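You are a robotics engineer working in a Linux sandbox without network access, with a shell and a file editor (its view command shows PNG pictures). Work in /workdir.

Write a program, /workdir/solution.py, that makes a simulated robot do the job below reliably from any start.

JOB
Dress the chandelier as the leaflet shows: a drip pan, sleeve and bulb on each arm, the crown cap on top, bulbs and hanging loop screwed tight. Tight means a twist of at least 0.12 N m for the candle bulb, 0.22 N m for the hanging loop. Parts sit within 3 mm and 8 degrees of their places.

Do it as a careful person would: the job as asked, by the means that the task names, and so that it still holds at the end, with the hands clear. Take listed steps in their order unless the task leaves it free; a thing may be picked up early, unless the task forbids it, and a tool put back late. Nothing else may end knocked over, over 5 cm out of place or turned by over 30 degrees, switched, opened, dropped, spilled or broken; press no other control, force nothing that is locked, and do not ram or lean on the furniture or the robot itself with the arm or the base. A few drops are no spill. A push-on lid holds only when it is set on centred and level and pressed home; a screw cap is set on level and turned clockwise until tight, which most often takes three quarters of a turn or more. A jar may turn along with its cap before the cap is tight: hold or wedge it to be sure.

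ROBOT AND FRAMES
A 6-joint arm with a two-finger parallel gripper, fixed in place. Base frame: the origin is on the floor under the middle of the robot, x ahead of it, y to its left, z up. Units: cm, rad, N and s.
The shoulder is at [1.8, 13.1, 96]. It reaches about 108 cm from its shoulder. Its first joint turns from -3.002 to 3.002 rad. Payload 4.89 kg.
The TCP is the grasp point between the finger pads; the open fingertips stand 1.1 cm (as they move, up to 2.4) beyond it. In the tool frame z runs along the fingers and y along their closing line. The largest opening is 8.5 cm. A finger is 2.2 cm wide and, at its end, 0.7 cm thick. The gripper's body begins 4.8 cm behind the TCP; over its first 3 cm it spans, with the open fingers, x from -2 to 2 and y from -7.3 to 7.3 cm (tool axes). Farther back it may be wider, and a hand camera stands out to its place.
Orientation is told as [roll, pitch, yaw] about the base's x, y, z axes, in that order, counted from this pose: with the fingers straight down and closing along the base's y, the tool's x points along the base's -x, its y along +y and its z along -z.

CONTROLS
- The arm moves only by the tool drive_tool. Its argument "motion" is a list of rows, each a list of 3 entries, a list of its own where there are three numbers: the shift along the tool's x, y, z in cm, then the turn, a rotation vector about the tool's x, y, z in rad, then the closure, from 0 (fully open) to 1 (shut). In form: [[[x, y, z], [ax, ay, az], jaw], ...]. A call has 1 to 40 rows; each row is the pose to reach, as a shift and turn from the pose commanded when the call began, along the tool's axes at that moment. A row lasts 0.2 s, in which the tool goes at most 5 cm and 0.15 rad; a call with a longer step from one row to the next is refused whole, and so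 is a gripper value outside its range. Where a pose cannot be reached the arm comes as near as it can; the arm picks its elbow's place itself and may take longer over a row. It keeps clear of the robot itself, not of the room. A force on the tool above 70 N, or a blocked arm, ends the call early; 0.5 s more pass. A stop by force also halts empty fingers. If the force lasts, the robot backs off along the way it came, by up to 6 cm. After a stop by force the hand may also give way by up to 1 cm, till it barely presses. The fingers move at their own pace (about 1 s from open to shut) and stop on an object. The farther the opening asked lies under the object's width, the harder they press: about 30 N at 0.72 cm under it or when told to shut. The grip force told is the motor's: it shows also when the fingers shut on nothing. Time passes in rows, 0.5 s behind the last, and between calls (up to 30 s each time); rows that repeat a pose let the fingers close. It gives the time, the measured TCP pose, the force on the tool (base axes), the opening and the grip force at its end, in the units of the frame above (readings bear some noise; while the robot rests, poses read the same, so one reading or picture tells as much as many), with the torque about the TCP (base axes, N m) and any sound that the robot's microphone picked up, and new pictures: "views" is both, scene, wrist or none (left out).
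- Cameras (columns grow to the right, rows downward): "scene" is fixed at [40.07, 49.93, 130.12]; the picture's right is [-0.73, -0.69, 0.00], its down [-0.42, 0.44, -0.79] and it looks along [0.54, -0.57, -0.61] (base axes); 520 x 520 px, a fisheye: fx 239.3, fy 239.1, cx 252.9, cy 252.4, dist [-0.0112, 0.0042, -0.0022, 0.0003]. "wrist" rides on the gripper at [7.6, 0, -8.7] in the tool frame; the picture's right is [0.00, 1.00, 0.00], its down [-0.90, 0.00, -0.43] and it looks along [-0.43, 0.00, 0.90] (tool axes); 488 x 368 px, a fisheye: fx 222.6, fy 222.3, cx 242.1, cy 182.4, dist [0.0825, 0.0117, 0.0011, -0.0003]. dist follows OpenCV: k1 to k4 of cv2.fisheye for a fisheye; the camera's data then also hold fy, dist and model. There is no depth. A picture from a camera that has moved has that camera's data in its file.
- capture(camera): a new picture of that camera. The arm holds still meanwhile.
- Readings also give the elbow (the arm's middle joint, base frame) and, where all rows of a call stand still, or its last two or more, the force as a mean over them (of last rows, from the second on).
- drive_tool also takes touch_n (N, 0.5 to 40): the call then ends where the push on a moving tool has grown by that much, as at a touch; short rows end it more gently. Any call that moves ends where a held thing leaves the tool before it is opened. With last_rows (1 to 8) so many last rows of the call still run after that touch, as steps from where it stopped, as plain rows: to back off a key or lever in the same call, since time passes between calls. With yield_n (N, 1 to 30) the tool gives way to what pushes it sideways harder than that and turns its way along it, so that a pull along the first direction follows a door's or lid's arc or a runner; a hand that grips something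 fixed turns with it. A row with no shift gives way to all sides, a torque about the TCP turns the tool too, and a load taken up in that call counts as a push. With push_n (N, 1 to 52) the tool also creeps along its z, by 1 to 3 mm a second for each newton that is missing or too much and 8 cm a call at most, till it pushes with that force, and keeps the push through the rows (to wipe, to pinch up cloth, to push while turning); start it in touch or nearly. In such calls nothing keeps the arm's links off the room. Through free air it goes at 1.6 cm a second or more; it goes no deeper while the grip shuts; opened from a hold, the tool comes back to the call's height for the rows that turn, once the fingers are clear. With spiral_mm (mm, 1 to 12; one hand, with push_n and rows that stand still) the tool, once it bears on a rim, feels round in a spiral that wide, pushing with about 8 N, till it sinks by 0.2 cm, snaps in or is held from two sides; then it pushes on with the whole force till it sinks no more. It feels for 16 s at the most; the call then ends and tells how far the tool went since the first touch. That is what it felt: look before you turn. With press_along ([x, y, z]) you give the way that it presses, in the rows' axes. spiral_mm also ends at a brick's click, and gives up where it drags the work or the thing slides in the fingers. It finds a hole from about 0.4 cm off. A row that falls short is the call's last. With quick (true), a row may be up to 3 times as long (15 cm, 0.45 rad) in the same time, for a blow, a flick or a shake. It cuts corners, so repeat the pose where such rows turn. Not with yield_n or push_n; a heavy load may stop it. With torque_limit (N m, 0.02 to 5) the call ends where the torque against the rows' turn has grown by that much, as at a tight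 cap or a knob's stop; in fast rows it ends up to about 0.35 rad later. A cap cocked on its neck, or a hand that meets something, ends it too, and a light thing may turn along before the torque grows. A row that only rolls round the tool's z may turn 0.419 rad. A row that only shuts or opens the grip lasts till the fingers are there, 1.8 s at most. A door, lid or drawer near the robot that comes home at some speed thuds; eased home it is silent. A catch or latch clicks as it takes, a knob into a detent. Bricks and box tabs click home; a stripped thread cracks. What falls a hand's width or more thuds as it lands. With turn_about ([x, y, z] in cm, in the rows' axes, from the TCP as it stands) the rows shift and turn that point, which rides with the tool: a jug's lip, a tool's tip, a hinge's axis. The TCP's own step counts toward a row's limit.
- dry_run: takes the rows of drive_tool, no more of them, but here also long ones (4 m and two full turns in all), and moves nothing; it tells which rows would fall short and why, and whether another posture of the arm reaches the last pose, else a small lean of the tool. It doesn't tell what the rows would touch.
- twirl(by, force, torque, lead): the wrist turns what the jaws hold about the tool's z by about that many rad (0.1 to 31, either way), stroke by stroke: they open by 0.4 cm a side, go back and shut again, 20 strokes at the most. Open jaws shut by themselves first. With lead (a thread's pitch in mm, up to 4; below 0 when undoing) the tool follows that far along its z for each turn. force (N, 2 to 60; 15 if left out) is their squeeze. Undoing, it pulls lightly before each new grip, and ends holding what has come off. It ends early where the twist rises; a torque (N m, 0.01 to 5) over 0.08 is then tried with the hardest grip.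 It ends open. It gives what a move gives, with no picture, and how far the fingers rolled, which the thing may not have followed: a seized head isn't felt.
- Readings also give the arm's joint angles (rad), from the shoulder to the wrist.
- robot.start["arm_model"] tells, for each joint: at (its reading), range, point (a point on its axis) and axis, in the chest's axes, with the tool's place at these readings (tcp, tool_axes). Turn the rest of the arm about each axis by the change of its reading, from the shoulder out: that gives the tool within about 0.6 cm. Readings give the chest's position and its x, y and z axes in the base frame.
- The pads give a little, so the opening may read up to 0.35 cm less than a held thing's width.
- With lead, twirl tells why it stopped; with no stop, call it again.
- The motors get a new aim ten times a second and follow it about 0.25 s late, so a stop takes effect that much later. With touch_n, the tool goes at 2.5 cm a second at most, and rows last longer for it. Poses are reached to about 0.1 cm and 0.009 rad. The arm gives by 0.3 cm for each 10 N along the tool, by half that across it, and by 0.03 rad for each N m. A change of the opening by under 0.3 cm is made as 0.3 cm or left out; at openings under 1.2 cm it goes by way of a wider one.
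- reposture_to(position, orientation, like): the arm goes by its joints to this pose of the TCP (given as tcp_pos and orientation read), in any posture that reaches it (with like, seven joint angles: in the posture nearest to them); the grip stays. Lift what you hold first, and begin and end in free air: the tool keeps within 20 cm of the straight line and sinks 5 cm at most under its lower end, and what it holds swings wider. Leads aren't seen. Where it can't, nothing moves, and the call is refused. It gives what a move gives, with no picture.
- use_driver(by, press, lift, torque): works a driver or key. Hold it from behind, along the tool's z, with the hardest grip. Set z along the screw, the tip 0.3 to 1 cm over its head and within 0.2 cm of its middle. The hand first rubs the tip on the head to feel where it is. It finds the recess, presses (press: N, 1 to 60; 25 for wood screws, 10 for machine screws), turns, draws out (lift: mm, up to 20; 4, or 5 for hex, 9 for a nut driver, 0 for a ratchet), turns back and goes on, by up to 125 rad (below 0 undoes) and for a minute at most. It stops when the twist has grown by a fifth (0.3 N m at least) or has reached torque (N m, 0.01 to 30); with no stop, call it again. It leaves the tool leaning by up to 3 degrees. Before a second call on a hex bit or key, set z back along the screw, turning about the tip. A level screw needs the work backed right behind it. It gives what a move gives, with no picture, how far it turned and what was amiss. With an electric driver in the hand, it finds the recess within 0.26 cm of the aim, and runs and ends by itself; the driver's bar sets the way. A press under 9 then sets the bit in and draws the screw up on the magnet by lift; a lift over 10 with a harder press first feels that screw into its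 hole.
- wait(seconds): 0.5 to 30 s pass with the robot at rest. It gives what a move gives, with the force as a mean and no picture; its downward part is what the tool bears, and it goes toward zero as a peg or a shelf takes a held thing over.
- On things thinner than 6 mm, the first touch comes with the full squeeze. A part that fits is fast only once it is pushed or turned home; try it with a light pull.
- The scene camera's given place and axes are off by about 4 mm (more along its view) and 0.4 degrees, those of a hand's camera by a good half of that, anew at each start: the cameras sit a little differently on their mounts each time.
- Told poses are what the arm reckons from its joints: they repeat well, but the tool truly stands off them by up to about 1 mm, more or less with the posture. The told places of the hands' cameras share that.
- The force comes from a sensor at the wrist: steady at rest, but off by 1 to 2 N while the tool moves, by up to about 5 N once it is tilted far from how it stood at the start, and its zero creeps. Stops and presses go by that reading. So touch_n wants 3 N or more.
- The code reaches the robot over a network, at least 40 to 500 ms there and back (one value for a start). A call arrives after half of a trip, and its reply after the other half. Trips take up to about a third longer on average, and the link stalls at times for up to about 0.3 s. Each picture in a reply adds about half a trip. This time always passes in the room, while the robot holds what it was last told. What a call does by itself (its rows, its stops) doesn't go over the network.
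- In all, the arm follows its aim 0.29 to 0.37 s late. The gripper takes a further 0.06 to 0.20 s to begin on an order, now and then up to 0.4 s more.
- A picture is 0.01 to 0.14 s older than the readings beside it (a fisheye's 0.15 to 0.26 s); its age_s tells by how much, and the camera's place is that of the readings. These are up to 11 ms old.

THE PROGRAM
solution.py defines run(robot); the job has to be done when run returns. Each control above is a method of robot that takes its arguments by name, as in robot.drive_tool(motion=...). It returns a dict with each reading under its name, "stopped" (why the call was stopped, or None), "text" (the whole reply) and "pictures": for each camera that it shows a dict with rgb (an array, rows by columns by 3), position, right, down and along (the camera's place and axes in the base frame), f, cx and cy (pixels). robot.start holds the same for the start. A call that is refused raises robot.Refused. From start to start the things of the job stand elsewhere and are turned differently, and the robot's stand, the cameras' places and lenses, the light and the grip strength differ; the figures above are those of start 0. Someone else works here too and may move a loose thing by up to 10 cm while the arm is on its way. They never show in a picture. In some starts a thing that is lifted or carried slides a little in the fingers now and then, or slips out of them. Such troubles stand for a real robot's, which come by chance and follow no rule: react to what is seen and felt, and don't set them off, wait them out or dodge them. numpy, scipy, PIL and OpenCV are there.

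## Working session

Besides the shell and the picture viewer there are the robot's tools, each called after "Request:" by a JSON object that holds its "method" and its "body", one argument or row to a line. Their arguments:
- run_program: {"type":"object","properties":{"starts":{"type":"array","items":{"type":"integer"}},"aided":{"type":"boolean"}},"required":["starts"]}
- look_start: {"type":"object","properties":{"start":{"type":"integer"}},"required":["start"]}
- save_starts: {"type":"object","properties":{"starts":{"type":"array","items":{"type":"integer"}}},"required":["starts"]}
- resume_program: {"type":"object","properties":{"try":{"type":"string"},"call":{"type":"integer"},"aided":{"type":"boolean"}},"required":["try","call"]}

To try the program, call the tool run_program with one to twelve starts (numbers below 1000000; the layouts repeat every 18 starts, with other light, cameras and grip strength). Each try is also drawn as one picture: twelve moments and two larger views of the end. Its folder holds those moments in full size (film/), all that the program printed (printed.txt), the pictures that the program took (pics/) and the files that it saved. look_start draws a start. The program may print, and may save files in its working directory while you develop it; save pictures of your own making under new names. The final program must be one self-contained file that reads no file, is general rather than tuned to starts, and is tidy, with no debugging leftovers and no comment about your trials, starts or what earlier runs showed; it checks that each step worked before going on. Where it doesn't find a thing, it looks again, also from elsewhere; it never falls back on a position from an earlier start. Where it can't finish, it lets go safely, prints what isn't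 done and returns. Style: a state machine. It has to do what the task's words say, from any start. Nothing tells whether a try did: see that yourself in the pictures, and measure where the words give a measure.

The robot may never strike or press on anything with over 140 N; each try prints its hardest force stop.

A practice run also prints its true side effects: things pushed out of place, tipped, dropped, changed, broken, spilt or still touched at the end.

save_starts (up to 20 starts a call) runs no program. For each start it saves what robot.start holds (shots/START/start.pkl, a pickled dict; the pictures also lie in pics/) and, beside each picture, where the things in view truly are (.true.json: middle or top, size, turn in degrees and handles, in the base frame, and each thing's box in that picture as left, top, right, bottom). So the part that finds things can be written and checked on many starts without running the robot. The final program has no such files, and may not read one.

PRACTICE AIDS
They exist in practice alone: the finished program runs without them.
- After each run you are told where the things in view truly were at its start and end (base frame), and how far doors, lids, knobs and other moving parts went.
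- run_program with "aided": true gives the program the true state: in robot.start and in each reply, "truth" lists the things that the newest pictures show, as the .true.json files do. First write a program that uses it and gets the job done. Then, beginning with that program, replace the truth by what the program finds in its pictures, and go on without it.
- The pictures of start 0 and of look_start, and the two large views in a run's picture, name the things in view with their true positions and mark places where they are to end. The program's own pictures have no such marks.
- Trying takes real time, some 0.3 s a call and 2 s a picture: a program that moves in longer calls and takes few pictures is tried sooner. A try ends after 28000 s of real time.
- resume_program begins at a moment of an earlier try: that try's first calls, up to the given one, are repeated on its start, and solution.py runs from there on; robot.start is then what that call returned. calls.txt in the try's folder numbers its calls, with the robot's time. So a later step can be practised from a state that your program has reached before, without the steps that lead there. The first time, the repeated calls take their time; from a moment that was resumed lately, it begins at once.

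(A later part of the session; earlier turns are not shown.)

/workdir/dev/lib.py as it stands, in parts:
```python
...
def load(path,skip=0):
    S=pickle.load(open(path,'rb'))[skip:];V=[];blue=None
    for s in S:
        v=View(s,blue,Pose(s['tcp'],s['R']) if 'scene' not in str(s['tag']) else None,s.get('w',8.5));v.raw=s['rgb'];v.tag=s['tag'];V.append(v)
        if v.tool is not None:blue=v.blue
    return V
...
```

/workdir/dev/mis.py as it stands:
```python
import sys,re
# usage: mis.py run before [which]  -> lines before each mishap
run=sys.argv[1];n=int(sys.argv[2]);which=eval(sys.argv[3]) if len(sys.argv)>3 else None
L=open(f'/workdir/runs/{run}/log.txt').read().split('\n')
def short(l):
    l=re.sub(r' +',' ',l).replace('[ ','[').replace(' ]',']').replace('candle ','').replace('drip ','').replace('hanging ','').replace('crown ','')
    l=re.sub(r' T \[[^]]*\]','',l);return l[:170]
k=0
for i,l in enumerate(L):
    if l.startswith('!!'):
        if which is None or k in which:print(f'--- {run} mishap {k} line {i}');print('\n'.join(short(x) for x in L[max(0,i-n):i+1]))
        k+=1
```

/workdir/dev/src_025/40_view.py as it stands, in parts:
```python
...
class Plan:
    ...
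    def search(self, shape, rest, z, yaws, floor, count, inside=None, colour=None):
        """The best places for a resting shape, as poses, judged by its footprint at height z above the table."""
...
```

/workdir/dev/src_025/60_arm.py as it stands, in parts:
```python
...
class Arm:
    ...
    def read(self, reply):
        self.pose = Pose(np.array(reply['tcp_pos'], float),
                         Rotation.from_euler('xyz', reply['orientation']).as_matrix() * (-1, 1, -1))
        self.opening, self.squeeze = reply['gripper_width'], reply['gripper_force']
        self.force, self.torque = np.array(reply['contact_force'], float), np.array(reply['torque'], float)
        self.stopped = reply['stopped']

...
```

Request:
{"method": "run_program", "body": {
  "starts": [69,66,54,55,56,57,58,59],
  "aided": true
}}

```text
start 69: the program ran to its end; ended at 4705 s after 1399 calls; force stops 0; side effects: none; picture: runs/027_start69/film.png
truly, at the start (base frame, cm): drip pan middle [39.2, 2.3, 74.8], turned -153.0 degrees; candle sleeve middle [42.1, -21.7, 77.5], turned -25.0 degrees; drip pan middle [52.1, -5.0, 74.8], turned -134.0 degrees; candle sleeve middle [60.6, -9.1, 77.5], turned 151.0 degrees; drip pan middle [40.3, -9.3, 74.8], turned 155.0 degrees; candle sleeve middle [49.9, -32.5, 77.5], turned -26.0 degrees; drip pan middle [59.6, -63.5, 74.8], turned 67.0 degrees; candle sleeve middle [61.0, -30.1, 78.7], turned 163.0 degrees; crown cap middle [50.4, -64.8, 74.7], turned 150.0 degrees; candle bulb middle [67.3, -50.4, 75.7], turned -132.0 degrees; candle bulb middle [73.9, -50.3, 75.7], turned 148.0 degrees; candle bulb middle [43.7, -78.0, 75.7], turned -29.0 degrees; candle bulb middle [41.0, -57.7, 75.7], turned -87.0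 degrees; hanging loop middle [48.1, -56.4, 75.0], turned -111.0 degrees
truly, at the end (base frame, cm): drip pan middle [66.4, -40.1, 83.6], turned -164.0 degrees; candle sleeve middle [42.1, -21.7, 77.5], turned -25.0 degrees; drip pan middle [62.9, -19.6, 75.5], turned -160.0 degrees; candle sleeve middle [58.6, -11.3, 77.5], turned 166.0 degrees; drip pan middle [66.7, -40.8, 74.8], turned -103.0 degrees; candle sleeve middle [44.9, -36.0, 75.1], turned -75.0 degrees; drip pan middle [62.9, -23.4, 75.6], turned -119.0 degrees; candle sleeve middle [61.0, -29.9, 78.7], turned 163.0 degrees; crown cap middle [50.4, -64.8, 74.7], turned 150.0 degrees; candle bulb middle [61.9, -8.2, 75.7], turned -101.0 degrees; candle bulb middle [86.8, -70.6, 75.7], turned 22.0 degrees; candle bulb middle [43.7, -46.3, 75.7], turned 121.0 degrees; candle bulb middle [44.1, -53.2, 75.7], turned -56.0 degrees; hanging loop middle [56.1, -16.9, 75.0], turned 67.0 degrees
grip: stopped in row 3: the held thing left the tool; the commanded pose is now the measured one
grip: stopped in row 7: the held thing left the tool; the commanded pose is now the measured one
carry: dropped
carry: dropped
carry: dropped
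carry: dropped
check: the drip pan does not sit on its post
carry: dropped
carry: dropped
check: the drip pan does not sit on its post
carry: dropped
approach: the drip pan is no longer where it was
approach: the drip pan is no longer where it was
approach: the drip pan is no longer where it was
approach: the drip pan is no longer where it was
approach: the drip pan is no longer where it was
approach: the drip pan is no longer where it was
approach: the drip pan is no longer where it was
approach: the drip pan is no longer where it was
approach: the drip pan is no longer where it was
approach: the drip pan is no longer where it was
Not done: a drip pan is not on.
Not done: a drip pan is not on.
Not done: a drip pan is not on.
Not done: a candle sleeve is not on.
Not done: a candle sleeve is not on.
Not done: a candle sleeve is not on.
Not done: a candle sleeve is not on.
Not done: a candle bulb is not on.
Not done: a candle bulb is not on.
Not done: a candle bulb is not on.
Not done: a candle bulb is not on.
Not done: a crown cap is not on.
Not done: a hanging loop is not on.

start 66: the program ran to its end; ended at 2003 s after 632 calls; force stops 0; side effects: none; picture: runs/027_start66/film.png
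truly, at the start (base frame, cm): drip pan middle [65.7, -57.1, 74.8], turned -95.0 degrees; candle sleeve middle [81.8, -54.6, 78.7], turned -72.0 degrees; drip pan middle [92.8, -35.7, 74.8], turned 94.0 degrees; candle sleeve middle [81.3, -26.0, 77.5], turned 166.0 degrees; drip pan middle [92.7, -58.1, 74.8], turned 125.0 degrees; candle sleeve middle [96.6, -27.8, 77.5], turned -137.0 degrees; drip pan middle [47.2, -44.1, 74.8], turned 8.0 degrees; candle sleeve middle [74.4, -31.5, 77.5], turned -169.0 degrees; crown cap middle [56.5, -35.8, 74.7], turned -68.0 degrees; candle bulb middle [23.5, -50.4, 75.7], turned -88.0 degrees; candle bulb middle [70.3, -43.5, 75.7], turned 76.0 degrees; candle bulb middle [39.5, -33.6, 75.7], turned -7.0 degrees; candle bulb middle [49.5, -63.3, 75.7], turned 153.0 degrees; hanging loop middle [25.0, -40.5, 75.0], turned 20.0 degrees
truly, at the end (base frame, cm): drip pan middle [108.9, -64.3, 74.8], turned -144.0 degrees; candle sleeve middle [81.8, -54.7, 78.7], turned -72.0 degrees; drip pan middle [81.6, -42.9, 76.9], turned 93.0 degrees; candle sleeve middle [81.3, -26.0, 77.5], turned 166.0 degrees; drip pan middle [92.6, -58.1, 74.8], turned 125.0 degrees; candle sleeve middle [96.6, -27.8, 77.5], turned -137.0 degrees; drip pan middle [69.9, -36.6, 82.4], turned 56.0 degrees; candle sleeve middle [74.4, -31.5, 77.5], turned -169.0 degrees; crown cap middle [59.6, -30.9, 74.7], turned -62.0 degrees; candle bulb middle [23.5, -50.4, 75.7], turned -88.0 degrees; candle bulb middle [23.9, -70.1, 75.7], turned 156.0 degrees; candle bulb middle [35.9, -75.6, 75.7], turned -147.0 degrees; candle bulb middle [11.0, -63.1, 75.7], turned 143.0 degrees; hanging loop middle [25.0, -40.5, 75.0], turned 20.0 degrees
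carry: dropped
carry: dropped
carry: dropped
carry: dropped
carry: dropped
approach: the drip pan is no longer where it was
carry: dropped
check: the drip pan does not sit on its post
carry: dropped
approach: the drip pan is no longer where it was
Not done: a drip pan is not on.
Not done: a drip pan is not on.
Not done: a drip pan is not on.
Not done: a drip pan is not on.
Not done: a candle sleeve is not on.
Not done: a candle sleeve is not on.
Not done: a candle sleeve is not on.
Not done: a candle sleeve is not on.
Not done: a candle bulb is not on.
Not done: a candle bulb is not on.
Not done: a candle bulb is not on.
Not done: a candle bulb is not on.
Not done: a crown cap is not on.
Not done: a hanging loop is not on.

start 54: the program ran to its end; ended at 5407 s after 1627 calls; force stops 0; side effects: none; picture: runs/027_start54/film.png
truly, at the start (base frame, cm): drip pan middle [74.1, 38.3, 74.8], turned 22.0 degrees; candle sleeve middle [65.7, 52.6, 77.5], turned 155.0 degrees; drip pan middle [61.1, 44.2, 74.8], turned 63.0 degrees; candle sleeve middle [64.7, 33.7, 77.5], turned 41.0 degrees; drip pan middle [72.0, 17.9, 74.8], turned -120.0 degrees; candle sleeve middle [59.8, 7.2, 77.5], turned 122.0 degrees; drip pan middle [50.2, 2.8, 74.8], turned -33.0 degrees; candle sleeve middle [79.3, 46.2, 77.5], turned 66.0 degrees; crown cap middle [57.8, -41.5, 74.7], turned -30.0 degrees; candle bulb middle [82.3, -11.0, 75.7], turned 140.0 degrees; candle bulb middle [51.7, -18.1, 75.7], turned 154.0 degrees; candle bulb middle [77.1, -8.8, 75.7], turned 31.0 degrees; candle bulb middle [87.5, 2.5, 75.7], turned 97.0 degrees; hanging loop middle [73.4, -39.2, 75.0], turned -5.0 degrees
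truly, at the end (base frame, cm): drip pan middle [58.8, 44.0, 74.8], turned 34.0 degrees; candle sleeve middle [65.7, 52.6, 77.5], turned 155.0 degrees; drip pan middle [78.8, 16.3, 74.8], turned -144.0 degrees; candle sleeve middle [64.7, 33.7, 77.5], turned 41.0 degrees; drip pan middle [73.2, 16.9, 74.8], turned -24.0 degrees; candle sleeve middle [59.8, 7.2, 77.5], turned 122.0 degrees; drip pan middle [81.4, 14.9, 83.6], turned -11.0 degrees; candle sleeve middle [79.3, 46.2, 77.5], turned 66.0 degrees; crown cap middle [57.8, -41.5, 74.7], turned -30.0 degrees; candle bulb middle [82.3, -11.0, 75.7], turned 140.0 degrees; candle bulb middle [85.9, -34.3, 75.7], turned -6.0 degrees; candle bulb middle [61.8, -31.8, 75.7], turned -139.0 degrees; candle bulb middle [95.9, -1.2, 75.7], turned 5.0 degrees; hanging loop middle [73.4, -39.2, 75.0], turned -5.0 degrees
carry: dropped
grip: the fingers missed the drip pan
carry: dropped
carry: dropped
carry: dropped
approach: the drip pan is no longer where it was
approach: the drip pan is no longer where it was
approach: the drip pan is no longer where it was
approach: the drip pan is no longer where it was
approach: the drip pan is no longer where it was
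approach: the drip pan is no longer where it was
approach: the drip pan is no longer where it was
approach: the drip pan is no longer where it was
approach: the drip pan is no longer where it was
approach: the drip pan is no longer where it was
carry: dropped
carry: dropped
Not done: a drip pan is not on.
Not done: a drip pan is not on.
Not done: a drip pan is not on.
Not done: a candle sleeve is not on.
Not done: a candle sleeve is not on.
Not done: a candle sleeve is not on.
Not done: a candle sleeve is not on.
Not done: a candle bulb is not on.
Not done: a candle bulb is not on.
Not done: a candle bulb is not on.
Not done: a candle bulb is not on.
Not done: a crown cap is not on.
Not done: a hanging loop is not on.

start 55: the program ran to its end; ended at 3841 s after 1301 calls; force stops 0; side effects: ch sleeve3 on the floor; picture: runs/027_start55/film.png
truly, at the start (base frame, cm): drip pan middle [89.8, -12.5, 74.8], turned -174.0 degrees; candle sleeve middle [88.2, -4.1, 77.5], turned -40.0 degrees; drip pan middle [63.7, -14.8, 74.8], turned -127.0 degrees; candle sleeve middle [64.4, -0.5, 77.5], turned -115.0 degrees; drip pan middle [78.8, 1.1, 74.8], turned -28.0 degrees; candle sleeve middle [66.3, -22.7, 77.5], turned -162.0 degrees; drip pan middle [39.2, -58.2, 74.8], turned 102.0 degrees; candle sleeve middle [50.2, -18.1, 77.5], turned 10.0 degrees; crown cap middle [58.9, -70.2, 74.7], turned -17.0 degrees; candle bulb middle [52.8, -24.8, 75.7], turned 120.0 degrees; candle bulb middle [66.2, -43.4, 75.7], turned -1.0 degrees; candle bulb middle [43.8, -66.3, 75.7], turned -160.0 degrees; candle bulb middle [23.0, -45.2, 75.7], turned 162.0 degrees; hanging loop middle [49.5, -40.1, 75.0], turned 146.0 degrees
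truly, at the end (base frame, cm): drip pan middle [61.1, -18.9, 83.6], turned -172.0 degrees; candle sleeve middle [75.2, -33.0, 86.7], turned 12.0 degrees; drip pan middle [47.1, -32.9, 83.6], turned 43.0 degrees; candle sleeve middle [61.2, -46.9, 86.7], turned 86.0 degrees; drip pan middle [61.2, -46.9, 83.6], turned -35.0 degrees; candle sleeve middle [61.1, -19.0, 86.7], turned 5.0 degrees; drip pan middle [75.1, -32.9, 83.6], turned 104.0 degrees; candle sleeve middle [29.9, 0.7, 1.1], turned 28.0 degrees; crown cap middle [58.9, -70.2, 74.7], turned -17.0 degrees; candle bulb middle [18.4, -58.0, 75.7], turned -161.0 degrees; candle bulb middle [26.9, -66.4, 75.7], turned -22.0 degrees; candle bulb middle [43.8, -66.3, 75.7], turned -160.0 degrees; candle bulb middle [23.0, -45.2, 75.7], turned 162.0 degrees; hanging loop middle [73.6, -45.3, 75.0], turned 5.0 degrees
carry: dropped
carry: dropped
carry: dropped
approach: the candle sleeve is no longer where it was
choose: no candle sleeve is within reach
choose: no candle sleeve is within reach
choose: no candle sleeve is within reach
choose: no candle sleeve is within reach
choose: no candle sleeve is within reach
choose: no candle sleeve is within reach
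choose: no candle sleeve is within reach
choose: no candle sleeve is within reach
choose: no candle sleeve is within reach
choose: no candle sleeve is within reach
choose: no candle sleeve is within reach
Not done: a candle sleeve is not on.
Not done: a candle bulb is not on.
Not done: a candle bulb is not on.
Not done: a candle bulb is not on.
Not done: a candle bulb is not on.
Not done: a crown cap is not on.
Not done: a hanging loop is not on.

start 56: the program ran to its end; ended at 2497 s after 804 calls; force stops 0; side effects: none; picture: runs/027_start56/film.png
truly, at the start (base frame, cm): drip pan middle [79.5, 15.4, 74.8], turned -10.0 degrees; candle sleeve middle [69.4, -5.3, 77.5], turned -115.0 degrees; drip pan middle [71.9, -14.0, 74.8], turned -77.0 degrees; candle sleeve middle [85.1, -19.7, 77.5], turned 162.0 degrees; drip pan middle [95.8, 4.2, 74.8], turned -98.0 degrees; candle sleeve middle [93.3, 12.1, 77.5], turned 30.0 degrees; drip pan middle [23.0, -33.8, 74.8], turned 136.0 degrees; candle sleeve middle [58.3, -7.3, 77.5], turned -37.0 degrees; crown cap middle [36.0, -44.2, 74.7], turned 5.0 degrees; candle bulb middle [57.6, -32.0, 75.7], turned -32.0 degrees; candle bulb middle [75.0, -27.6, 75.7], turned 37.0 degrees; candle bulb middle [28.5, -40.1, 75.7], turned -86.0 degrees; candle bulb middle [66.7, -29.2, 75.7], turned 144.0 degrees; hanging loop middle [52.8, -57.5, 75.0], turned -22.0 degrees
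truly, at the end (base frame, cm): drip pan middle [47.2, -18.7, 83.6], turned -70.0 degrees; candle sleeve middle [47.2, -18.8, 86.7], turned 93.0 degrees; drip pan middle [75.2, -18.8, 83.6], turned -57.0 degrees; candle sleeve middle [61.1, -4.8, 86.7], turned -32.0 degrees; drip pan middle [61.2, -32.7, 83.6], turned -130.0 degrees; candle sleeve middle [75.2, -18.7, 86.7], turned -156.0 degrees; drip pan middle [61.2, -4.8, 83.6], turned 143.0 degrees; candle sleeve middle [61.1, -32.7, 86.7], turned -77.0 degrees; crown cap middle [61.2, -18.8, 98.0], turned 175.0 degrees; candle bulb middle [61.2, -32.7, 94.4], turned -87.0 degrees; candle bulb middle [47.2, -18.7, 94.4], turned -111.0 degrees; candle bulb middle [61.2, -4.7, 94.4], turned 101.0 degrees; candle bulb middle [75.2, -18.7, 94.4], turned -89.0 degrees; hanging loop middle [61.2, -18.7, 102.6], turned 47.0 degrees
grip: the fingers missed the drip pan
carry: dropped
carry: dropped
carry: dropped
carry: dropped
carry: dropped
carry: dropped
carry: dropped
carry: dropped
carry: dropped

start 57: the program ran to its end; ended at 3449 s after 1215 calls; force stops 0; side effects: ch bulb2 on the floor; picture: runs/027_start57/film.png
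truly, at the start (base frame, cm): drip pan middle [71.4, 65.3, 74.8], turned 129.0 degrees; candle sleeve middle [57.0, 38.5, 75.1], turned 131.0 degrees; drip pan middle [82.0, 53.6, 74.8], turned -129.0 degrees; candle sleeve middle [51.7, 42.0, 77.5], turned 160.0 degrees; drip pan middle [61.0, 58.5, 74.8], turned -149.0 degrees; candle sleeve middle [55.0, 68.0, 77.5], turned 79.0 degrees; drip pan middle [60.9, -16.8, 74.8], turned 18.0 degrees; candle sleeve middle [81.6, 43.5, 78.7], turned 172.0 degrees; crown cap middle [68.8, 16.1, 74.7], turned -115.0 degrees; candle bulb middle [80.2, 23.0, 75.7], turned -53.0 degrees; candle bulb middle [89.4, 21.1, 75.7], turned -177.0 degrees; candle bulb middle [60.9, -6.1, 75.7], turned 50.0 degrees; candle bulb middle [55.3, 10.0, 75.7], turned -26.0 degrees; hanging loop middle [90.7, 6.0, 75.0], turned 157.0 degrees
truly, at the end (base frame, cm): 
carry: dropped
carry: dropped
grip: stopped in row 8: the held thing left the tool; the commanded pose is now the measured one
carry: dropped
carry: dropped
carry: dropped
carry: dropped
carry: dropped
carry: dropped
carry: dropped
approach: the candle bulb is no longer where it was
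approach: the candle bulb is no longer where it was
approach: the candle bulb is no longer where it was
approach: the candle bulb is no longer where it was
approach: the candle bulb is no longer where it was
approach: the candle bulb is no longer where it was
Not done: a candle bulb is not on.
Not done: a crown cap is not on.
Not done: a hanging loop is not on.

start 58: the program ran to its end; ended at 3300 s after 1220 calls; force stops 0; side effects: ch crown on the floor; picture: runs/027_start58/film.png
truly, at the start (base frame, cm): drip pan middle [90.7, -14.5, 74.8], turned -131.0 degrees; candle sleeve middle [69.9, -37.8, 77.5], turned -82.0 degrees; drip pan middle [87.0, 5.7, 74.8], turned 175.0 degrees; candle sleeve middle [78.2, -6.1, 77.5], turned 166.0 degrees; drip pan middle [50.5, -25.5, 74.8], turned 61.0 degrees; candle sleeve middle [63.6, -1.9, 77.5], turned -62.0 degrees; drip pan middle [24.9, -60.5, 74.8], turned -14.0 degrees; candle sleeve middle [65.9, -21.1, 77.5], turned 122.0 degrees; crown cap middle [60.2, -61.6, 74.7], turned -130.0 degrees; candle bulb middle [36.5, -27.4, 75.7], turned 73.0 degrees; candle bulb middle [39.7, -58.6, 75.7], turned -112.0 degrees; candle bulb middle [45.5, -18.2, 75.7], turned -121.0 degrees; candle bulb middle [42.2, -36.7, 75.7], turned -13.0 degrees; hanging loop middle [54.5, -42.5, 75.0], turned -138.0 degrees
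truly, at the end (base frame, cm): drip pan middle [61.1, -18.9, 83.6], turned -143.0 degrees; candle sleeve middle [61.1, -19.0, 86.7], turned 98.0 degrees; drip pan middle [75.1, -32.9, 83.6], turned 174.0 degrees; candle sleeve middle [75.2, -33.0, 86.7], turned -33.0 degrees; drip pan middle [47.1, -32.9, 83.6], turned 107.0 degrees; candle sleeve middle [47.2, -32.9, 86.7], turned 139.0 degrees; drip pan middle [61.1, -46.9, 83.6], turned 154.0 degrees; candle sleeve middle [61.1, -46.9, 86.7], turned -74.0 degrees; candle bulb middle [61.2, -18.9, 94.4], turned 120.0 degrees; candle bulb middle [61.2, -46.9, 94.4], turned -110.0 degrees; candle bulb middle [47.2, -32.9, 94.4], turned -100.0 degrees; candle bulb middle [75.2, -32.9, 94.4], turned -89.0 degrees; hanging loop middle [35.4, -70.8, 75.0], turned 20.0 degrees
carry: dropped
carry: dropped
approach: the crown cap is no longer where it was
carry: dropped
approach: the crown cap is no longer where it was
approach: the crown cap is no longer where it was
approach: the crown cap is no longer where it was
approach: the crown cap is no longer where it was
approach: the crown cap is no longer where it was
approach: the crown cap is no longer where it was
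approach: the crown cap is no longer where it was
approach: the crown cap is no longer where it was
Not done: a crown cap is not on.
Not done: a hanging loop is not on.

start 59: the program ran to its end; ended at 3432 s after 1061 calls; force stops 0; side effects: none; picture: runs/027_start59/film.png
truly, at the start (base frame, cm): drip pan middle [34.1, 14.7, 74.8], turned 159.0 degrees; candle sleeve middle [70.5, 14.4, 77.5], turned -76.0 degrees; drip pan middle [45.6, 28.1, 74.8], turned -52.0 degrees; candle sleeve middle [73.6, 6.8, 75.1], turned -59.0 degrees; drip pan middle [48.6, -3.0, 74.8], turned 100.0 degrees; candle sleeve middle [60.1, -12.6, 77.5], turned -51.0 degrees; drip pan middle [61.2, -21.4, 74.8], turned 49.0 degrees; candle sleeve middle [63.7, 6.9, 77.5], turned 139.0 degrees; crown cap middle [82.3, 5.0, 74.7], turned 45.0 degrees; candle bulb middle [77.3, -8.7, 75.7], turned 111.0 degrees; candle bulb middle [96.9, -24.3, 75.7], turned -38.0 degrees; candle bulb middle [95.0, -36.3, 75.7], turned 154.0 degrees; candle bulb middle [61.2, 3.7, 75.7], turned 101.0 degrees; hanging loop middle [81.5, -28.6, 75.0], turned -15.0 degrees
truly, at the end (base frame, cm): drip pan middle [82.3, -2.5, 83.6], turned 165.0 degrees; drip pan middle [60.9, 13.0, 74.8], turned 105.0 degrees; candle sleeve middle [73.6, 6.8, 75.1], turned -59.0 degrees; drip pan middle [68.3, 11.5, 82.4], turned 122.0 degrees; candle sleeve middle [53.8, -16.3, 75.1], turned -56.0 degrees; drip pan middle [68.3, 11.5, 83.5], turned 63.0 degrees; candle sleeve middle [65.2, 8.8, 77.5], turned 61.0 degrees; crown cap middle [85.1, 18.5, 74.7], turned 65.0 degrees; candle bulb middle [77.3, -8.7, 75.7], turned 111.0 degrees; candle bulb middle [96.9, -24.3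, 75.7], turned -38.0 degrees; candle bulb middle [95.0, -36.3, 75.7], turned 154.0 degrees; candle bulb middle [42.8, 39.8, 75.7], turned 101.0 degrees; hanging loop middle [81.5, -28.6, 75.0], turned -15.0 degrees
carry: dropped
carry: dropped
carry: dropped
carry: dropped
check: the drip pan does not sit on its post
approach: the drip pan is no longer where it was
carry: dropped
carry: dropped
carry: dropped
check: the drip pan does not sit on its post
carry: dropped
carry: dropped
check: the drip pan does not sit on its post
check: the drip pan does not sit on its post
check: the drip pan does not sit on its post
check: the drip pan does not sit on its post
check: the drip pan does not sit on its post
check: the drip pan does not sit on its post
check: the drip pan does not sit on its post
Not done: a drip pan is not on.
Not done: a drip pan is not on.
Not done: a candle sleeve is not on.
Not done: a candle sleeve is not on.
Not done: a candle sleeve is not on.
Not done: a candle sleeve is not on.
Not done: a candle bulb is not on.
Not done: a candle bulb is not on.
Not done: a candle bulb is not on.
Not done: a candle bulb is not on.
Not done: a crown cap is not on.
Not done: a hanging loop is not on.
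```

```bash
cd /workdir/dev
cat > drops.py <<'E'
import glob,re,sys,pickle,numpy as np
for d in sorted(glob.glob(f'/workdir/runs/{sys.argv[1]}_*')):
    R=pickle.load(open(d+'/rec.pkl','rb'));L=open(d+'/log.txt').read().split('\n');call=0;out=[]
    for i,l in enumerate(L):
        m=re.match(r'   #(\d+)',l)
        if m:call=int(m.group(1))
        if l.startswith('DROP'):
            name=' '.join(l.split()[1:3]);p=np.array(re.search(r'\[([^]]*)\]',l).group(1).split(),float);tilt=l.split()[-1]
            before=[r for r in R if r['call']<=call][-1];after=[r for r in R if r['call']>call and r['state']=='survey'][:11]
            old=[np.array(t['centre']) for r in [r for r in R if r['call']<=call][-30:] for t in r['truth'] or [] if t['name']==name]
            new=[t for r in after for t in r['truth'] or [] if t['name']==name and min(np.linalg.norm(o-t['centre']) for o in old)>.7]
            t=new[-1] if new else None
            out.append(f"{name.split()[1]} h{p[2]-74:.0f} t{tilt[:-2]} -> "+(f"d{np.linalg.norm((t['centre']-p)[:2]):.0f} z{t['centre'][2]} t{t['tilt']}" if t else '?'))
    print(d[-7:],' | '.join(out))
E
python3 drops.py 027; python3 mis.py 027_start69 7 [0,1]
```

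```text
start54 pan h11 t0 -> d1 z74.8 t0 | pan h16 t0 -> d1 z74.8 t0 | pan h19 t0 -> d8 z74.8 t0 | pan h27 t0 -> d9 z74.8 t0 | pan h11 t0 -> d1 z74.8 t0 | pan h14 t0 -> ?
start55 pan h15 t1 -> d1 z74.8 t0 | sleeve h21 t7 -> d5 z75.1 t90 | sleeve h15 t2 -> d29 z1.1 t90
start56 pan h21 t0 -> d1 z74.8 t0 | pan h12 t0 -> d0 z74.8 t0 | pan h29 t0 -> d6 z74.8 t0 | pan h27 t0 -> d11 z74.8 t0 | pan h23 t0 -> d10 z74.8 t180 | pan h19 t0 -> d0 z74.8 t0 | pan h24 t24 -> d2 z74.8 t0 | pan h21 t0 -> d6 z74.8 t180 | pan h19 t0 -> d1 z74.8 t0
start57 pan h11 t0 -> d0 z74.8 t0 | pan h27 t0 -> d10 z74.8 t0 | sleeve h16 t4 -> d6 z75.1 t90 | sleeve h25 t4 -> d14 z75.1 t90 | sleeve h24 t4 -> ? | bulb h28 t87 -> ? | bulb h16 t59 -> ? | bulb h30 t90 -> ? | bulb h10 t74 -> ?
start58 pan h12 t0 -> d2 z74.8 t0 | pan h16 t0 -> d0 z77.4 t0 | cap h31 t0 -> d478 z2.3 t90
start59 pan h18 t0 -> d0 z91.0 t0 | pan h24 t0 -> ? | pan h29 t0 -> ? | pan h18 t0 -> ? | pan h21 t0 -> d13 z75.3 t169 | pan h21 t4 -> d6 z75.6 t163 | pan h21 t0 -> d20 z74.8 t180 | pan h22 t40 -> d16 z74.8 t0 | pan h33 t9 -> d0 z104.8 t9
start66 pan h24 t0 -> d3 z76.6 t128 | pan h28 t0 -> d6 z74.8 t0 | pan h24 t16 -> d39 z74.8 t0 | pan h10 t0 -> d2 z74.8 t0 | pan h10 t0 -> d0 z74.8 t0 | pan h10 t0 -> ? | pan h17 t1 -> d4 z76.9 t32
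start69 pan h15 t0 -> d5 z75.5 t165 | pan h13 t1 -> d15 z74.8 t0 | pan h28 t0 -> d15 z75.5 t24 | pan h11 t0 -> d1 z75.5 t24 | pan h21 t2 -> d13 z74.8 t180 | pan h17 t4 -> d4 z75.5 t25 | pan h20 t1 -> d16 z74.8 t0
--- 027_start69 mishap 0 line 38
== grip call 38 clock 137.9 loop fitted 0 
 near pic16 loop match 0.80 seen 0.88 at [48.41 -56.41 75.] moved [0.08 -0.04 -0.] [0. 0. 1.6] T[48.1, -56.4, 75.0] -111.0 103 d=[-0.31 0.01 0.]
 #40 n5 touch_ [51.74 -57.94 77.36] e [-0.09 0.02 -0.06] [2 3 0] F [-0.2 -1.3 0.6] w 4.65 0.0 
 #41 n3 [51.77 -57.94 77.43] e [-0.06 0.02 0.01] [2 5 0] F [0. -1.6 3.1] w 2.48 20.0 
 #42 n22 touch_ [52.39 -58.87 77.7] e [-0.5 5.42 -5.04] [208 -23 -98] F [-0.5 -1.1 0.] w 2.33 0.1 row 3: the held thing left the tool; the commanded
 #43 n3 [52.41 -58.87 77.69] e [0.02 0. -0.01] [0 0 0] F [-0.7 -1. -0.3] w 4.4 0.1 
 #44 n14 touch_ [52.99 -61.24 82.38] e [-0.02 -0.04 0.03] [3 -3 -3] F [-0.8 -0.6 -0.1] w 4.4 0.0 
!! MISHAP grip Mishap('stopped in row 3: the held thing left the tool; the commanded pose is now the measured one')
--- 027_start69 mishap 1 line 73
== grip call 73 clock 246.7 bulb fitted 0 
 near pic28 bulb match 0.55 seen 0.47 at [67.45 -50.41 75.73] moved [-0.25 0.07 0.] [0. -0. 2.4] T[67.3, -50.4, 75.7] -132.0 90 d=[-0.15 0.01 -0.03]
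 #75 n6 touch_ [71.19 -46.4 77.78] e [0.05 -0.07 0.02] [1 -3 -4] F [-0.1 -0.5 0.] w 2.05 0.1 
 #76 n3 [71.19 -46.41 77.77] e [0.05 -0.08 0.01] [3 -4 -4] F [-0.2 -0.6 0.1] w 1.08 16.8 
 #77 n20 touch_ [71.82 -45.89 80.3] e [-1.9 -1.28 -5.43] [1 -5 -4] F [-0.9 -0.6 0.] w 0.84 0.1 row 7: the held thing left the tool; the commanded
 #78 n3 [71.82 -45.89 80.28] e [0. 0. -0.02] [0 0 0] F [-0.9 -0.9 -0.1] w 2.85 0.0 
 #79 n14 touch_ [73.55 -44.68 85.36] e [-0.03 0.04 -0.02] [0 0 0] F [-0.7 -0.6 0.] w 2.85 0.1 
!! MISHAP grip Mishap('stopped in row 7: the held thing left the tool; the commanded pose is now the measured one')
```

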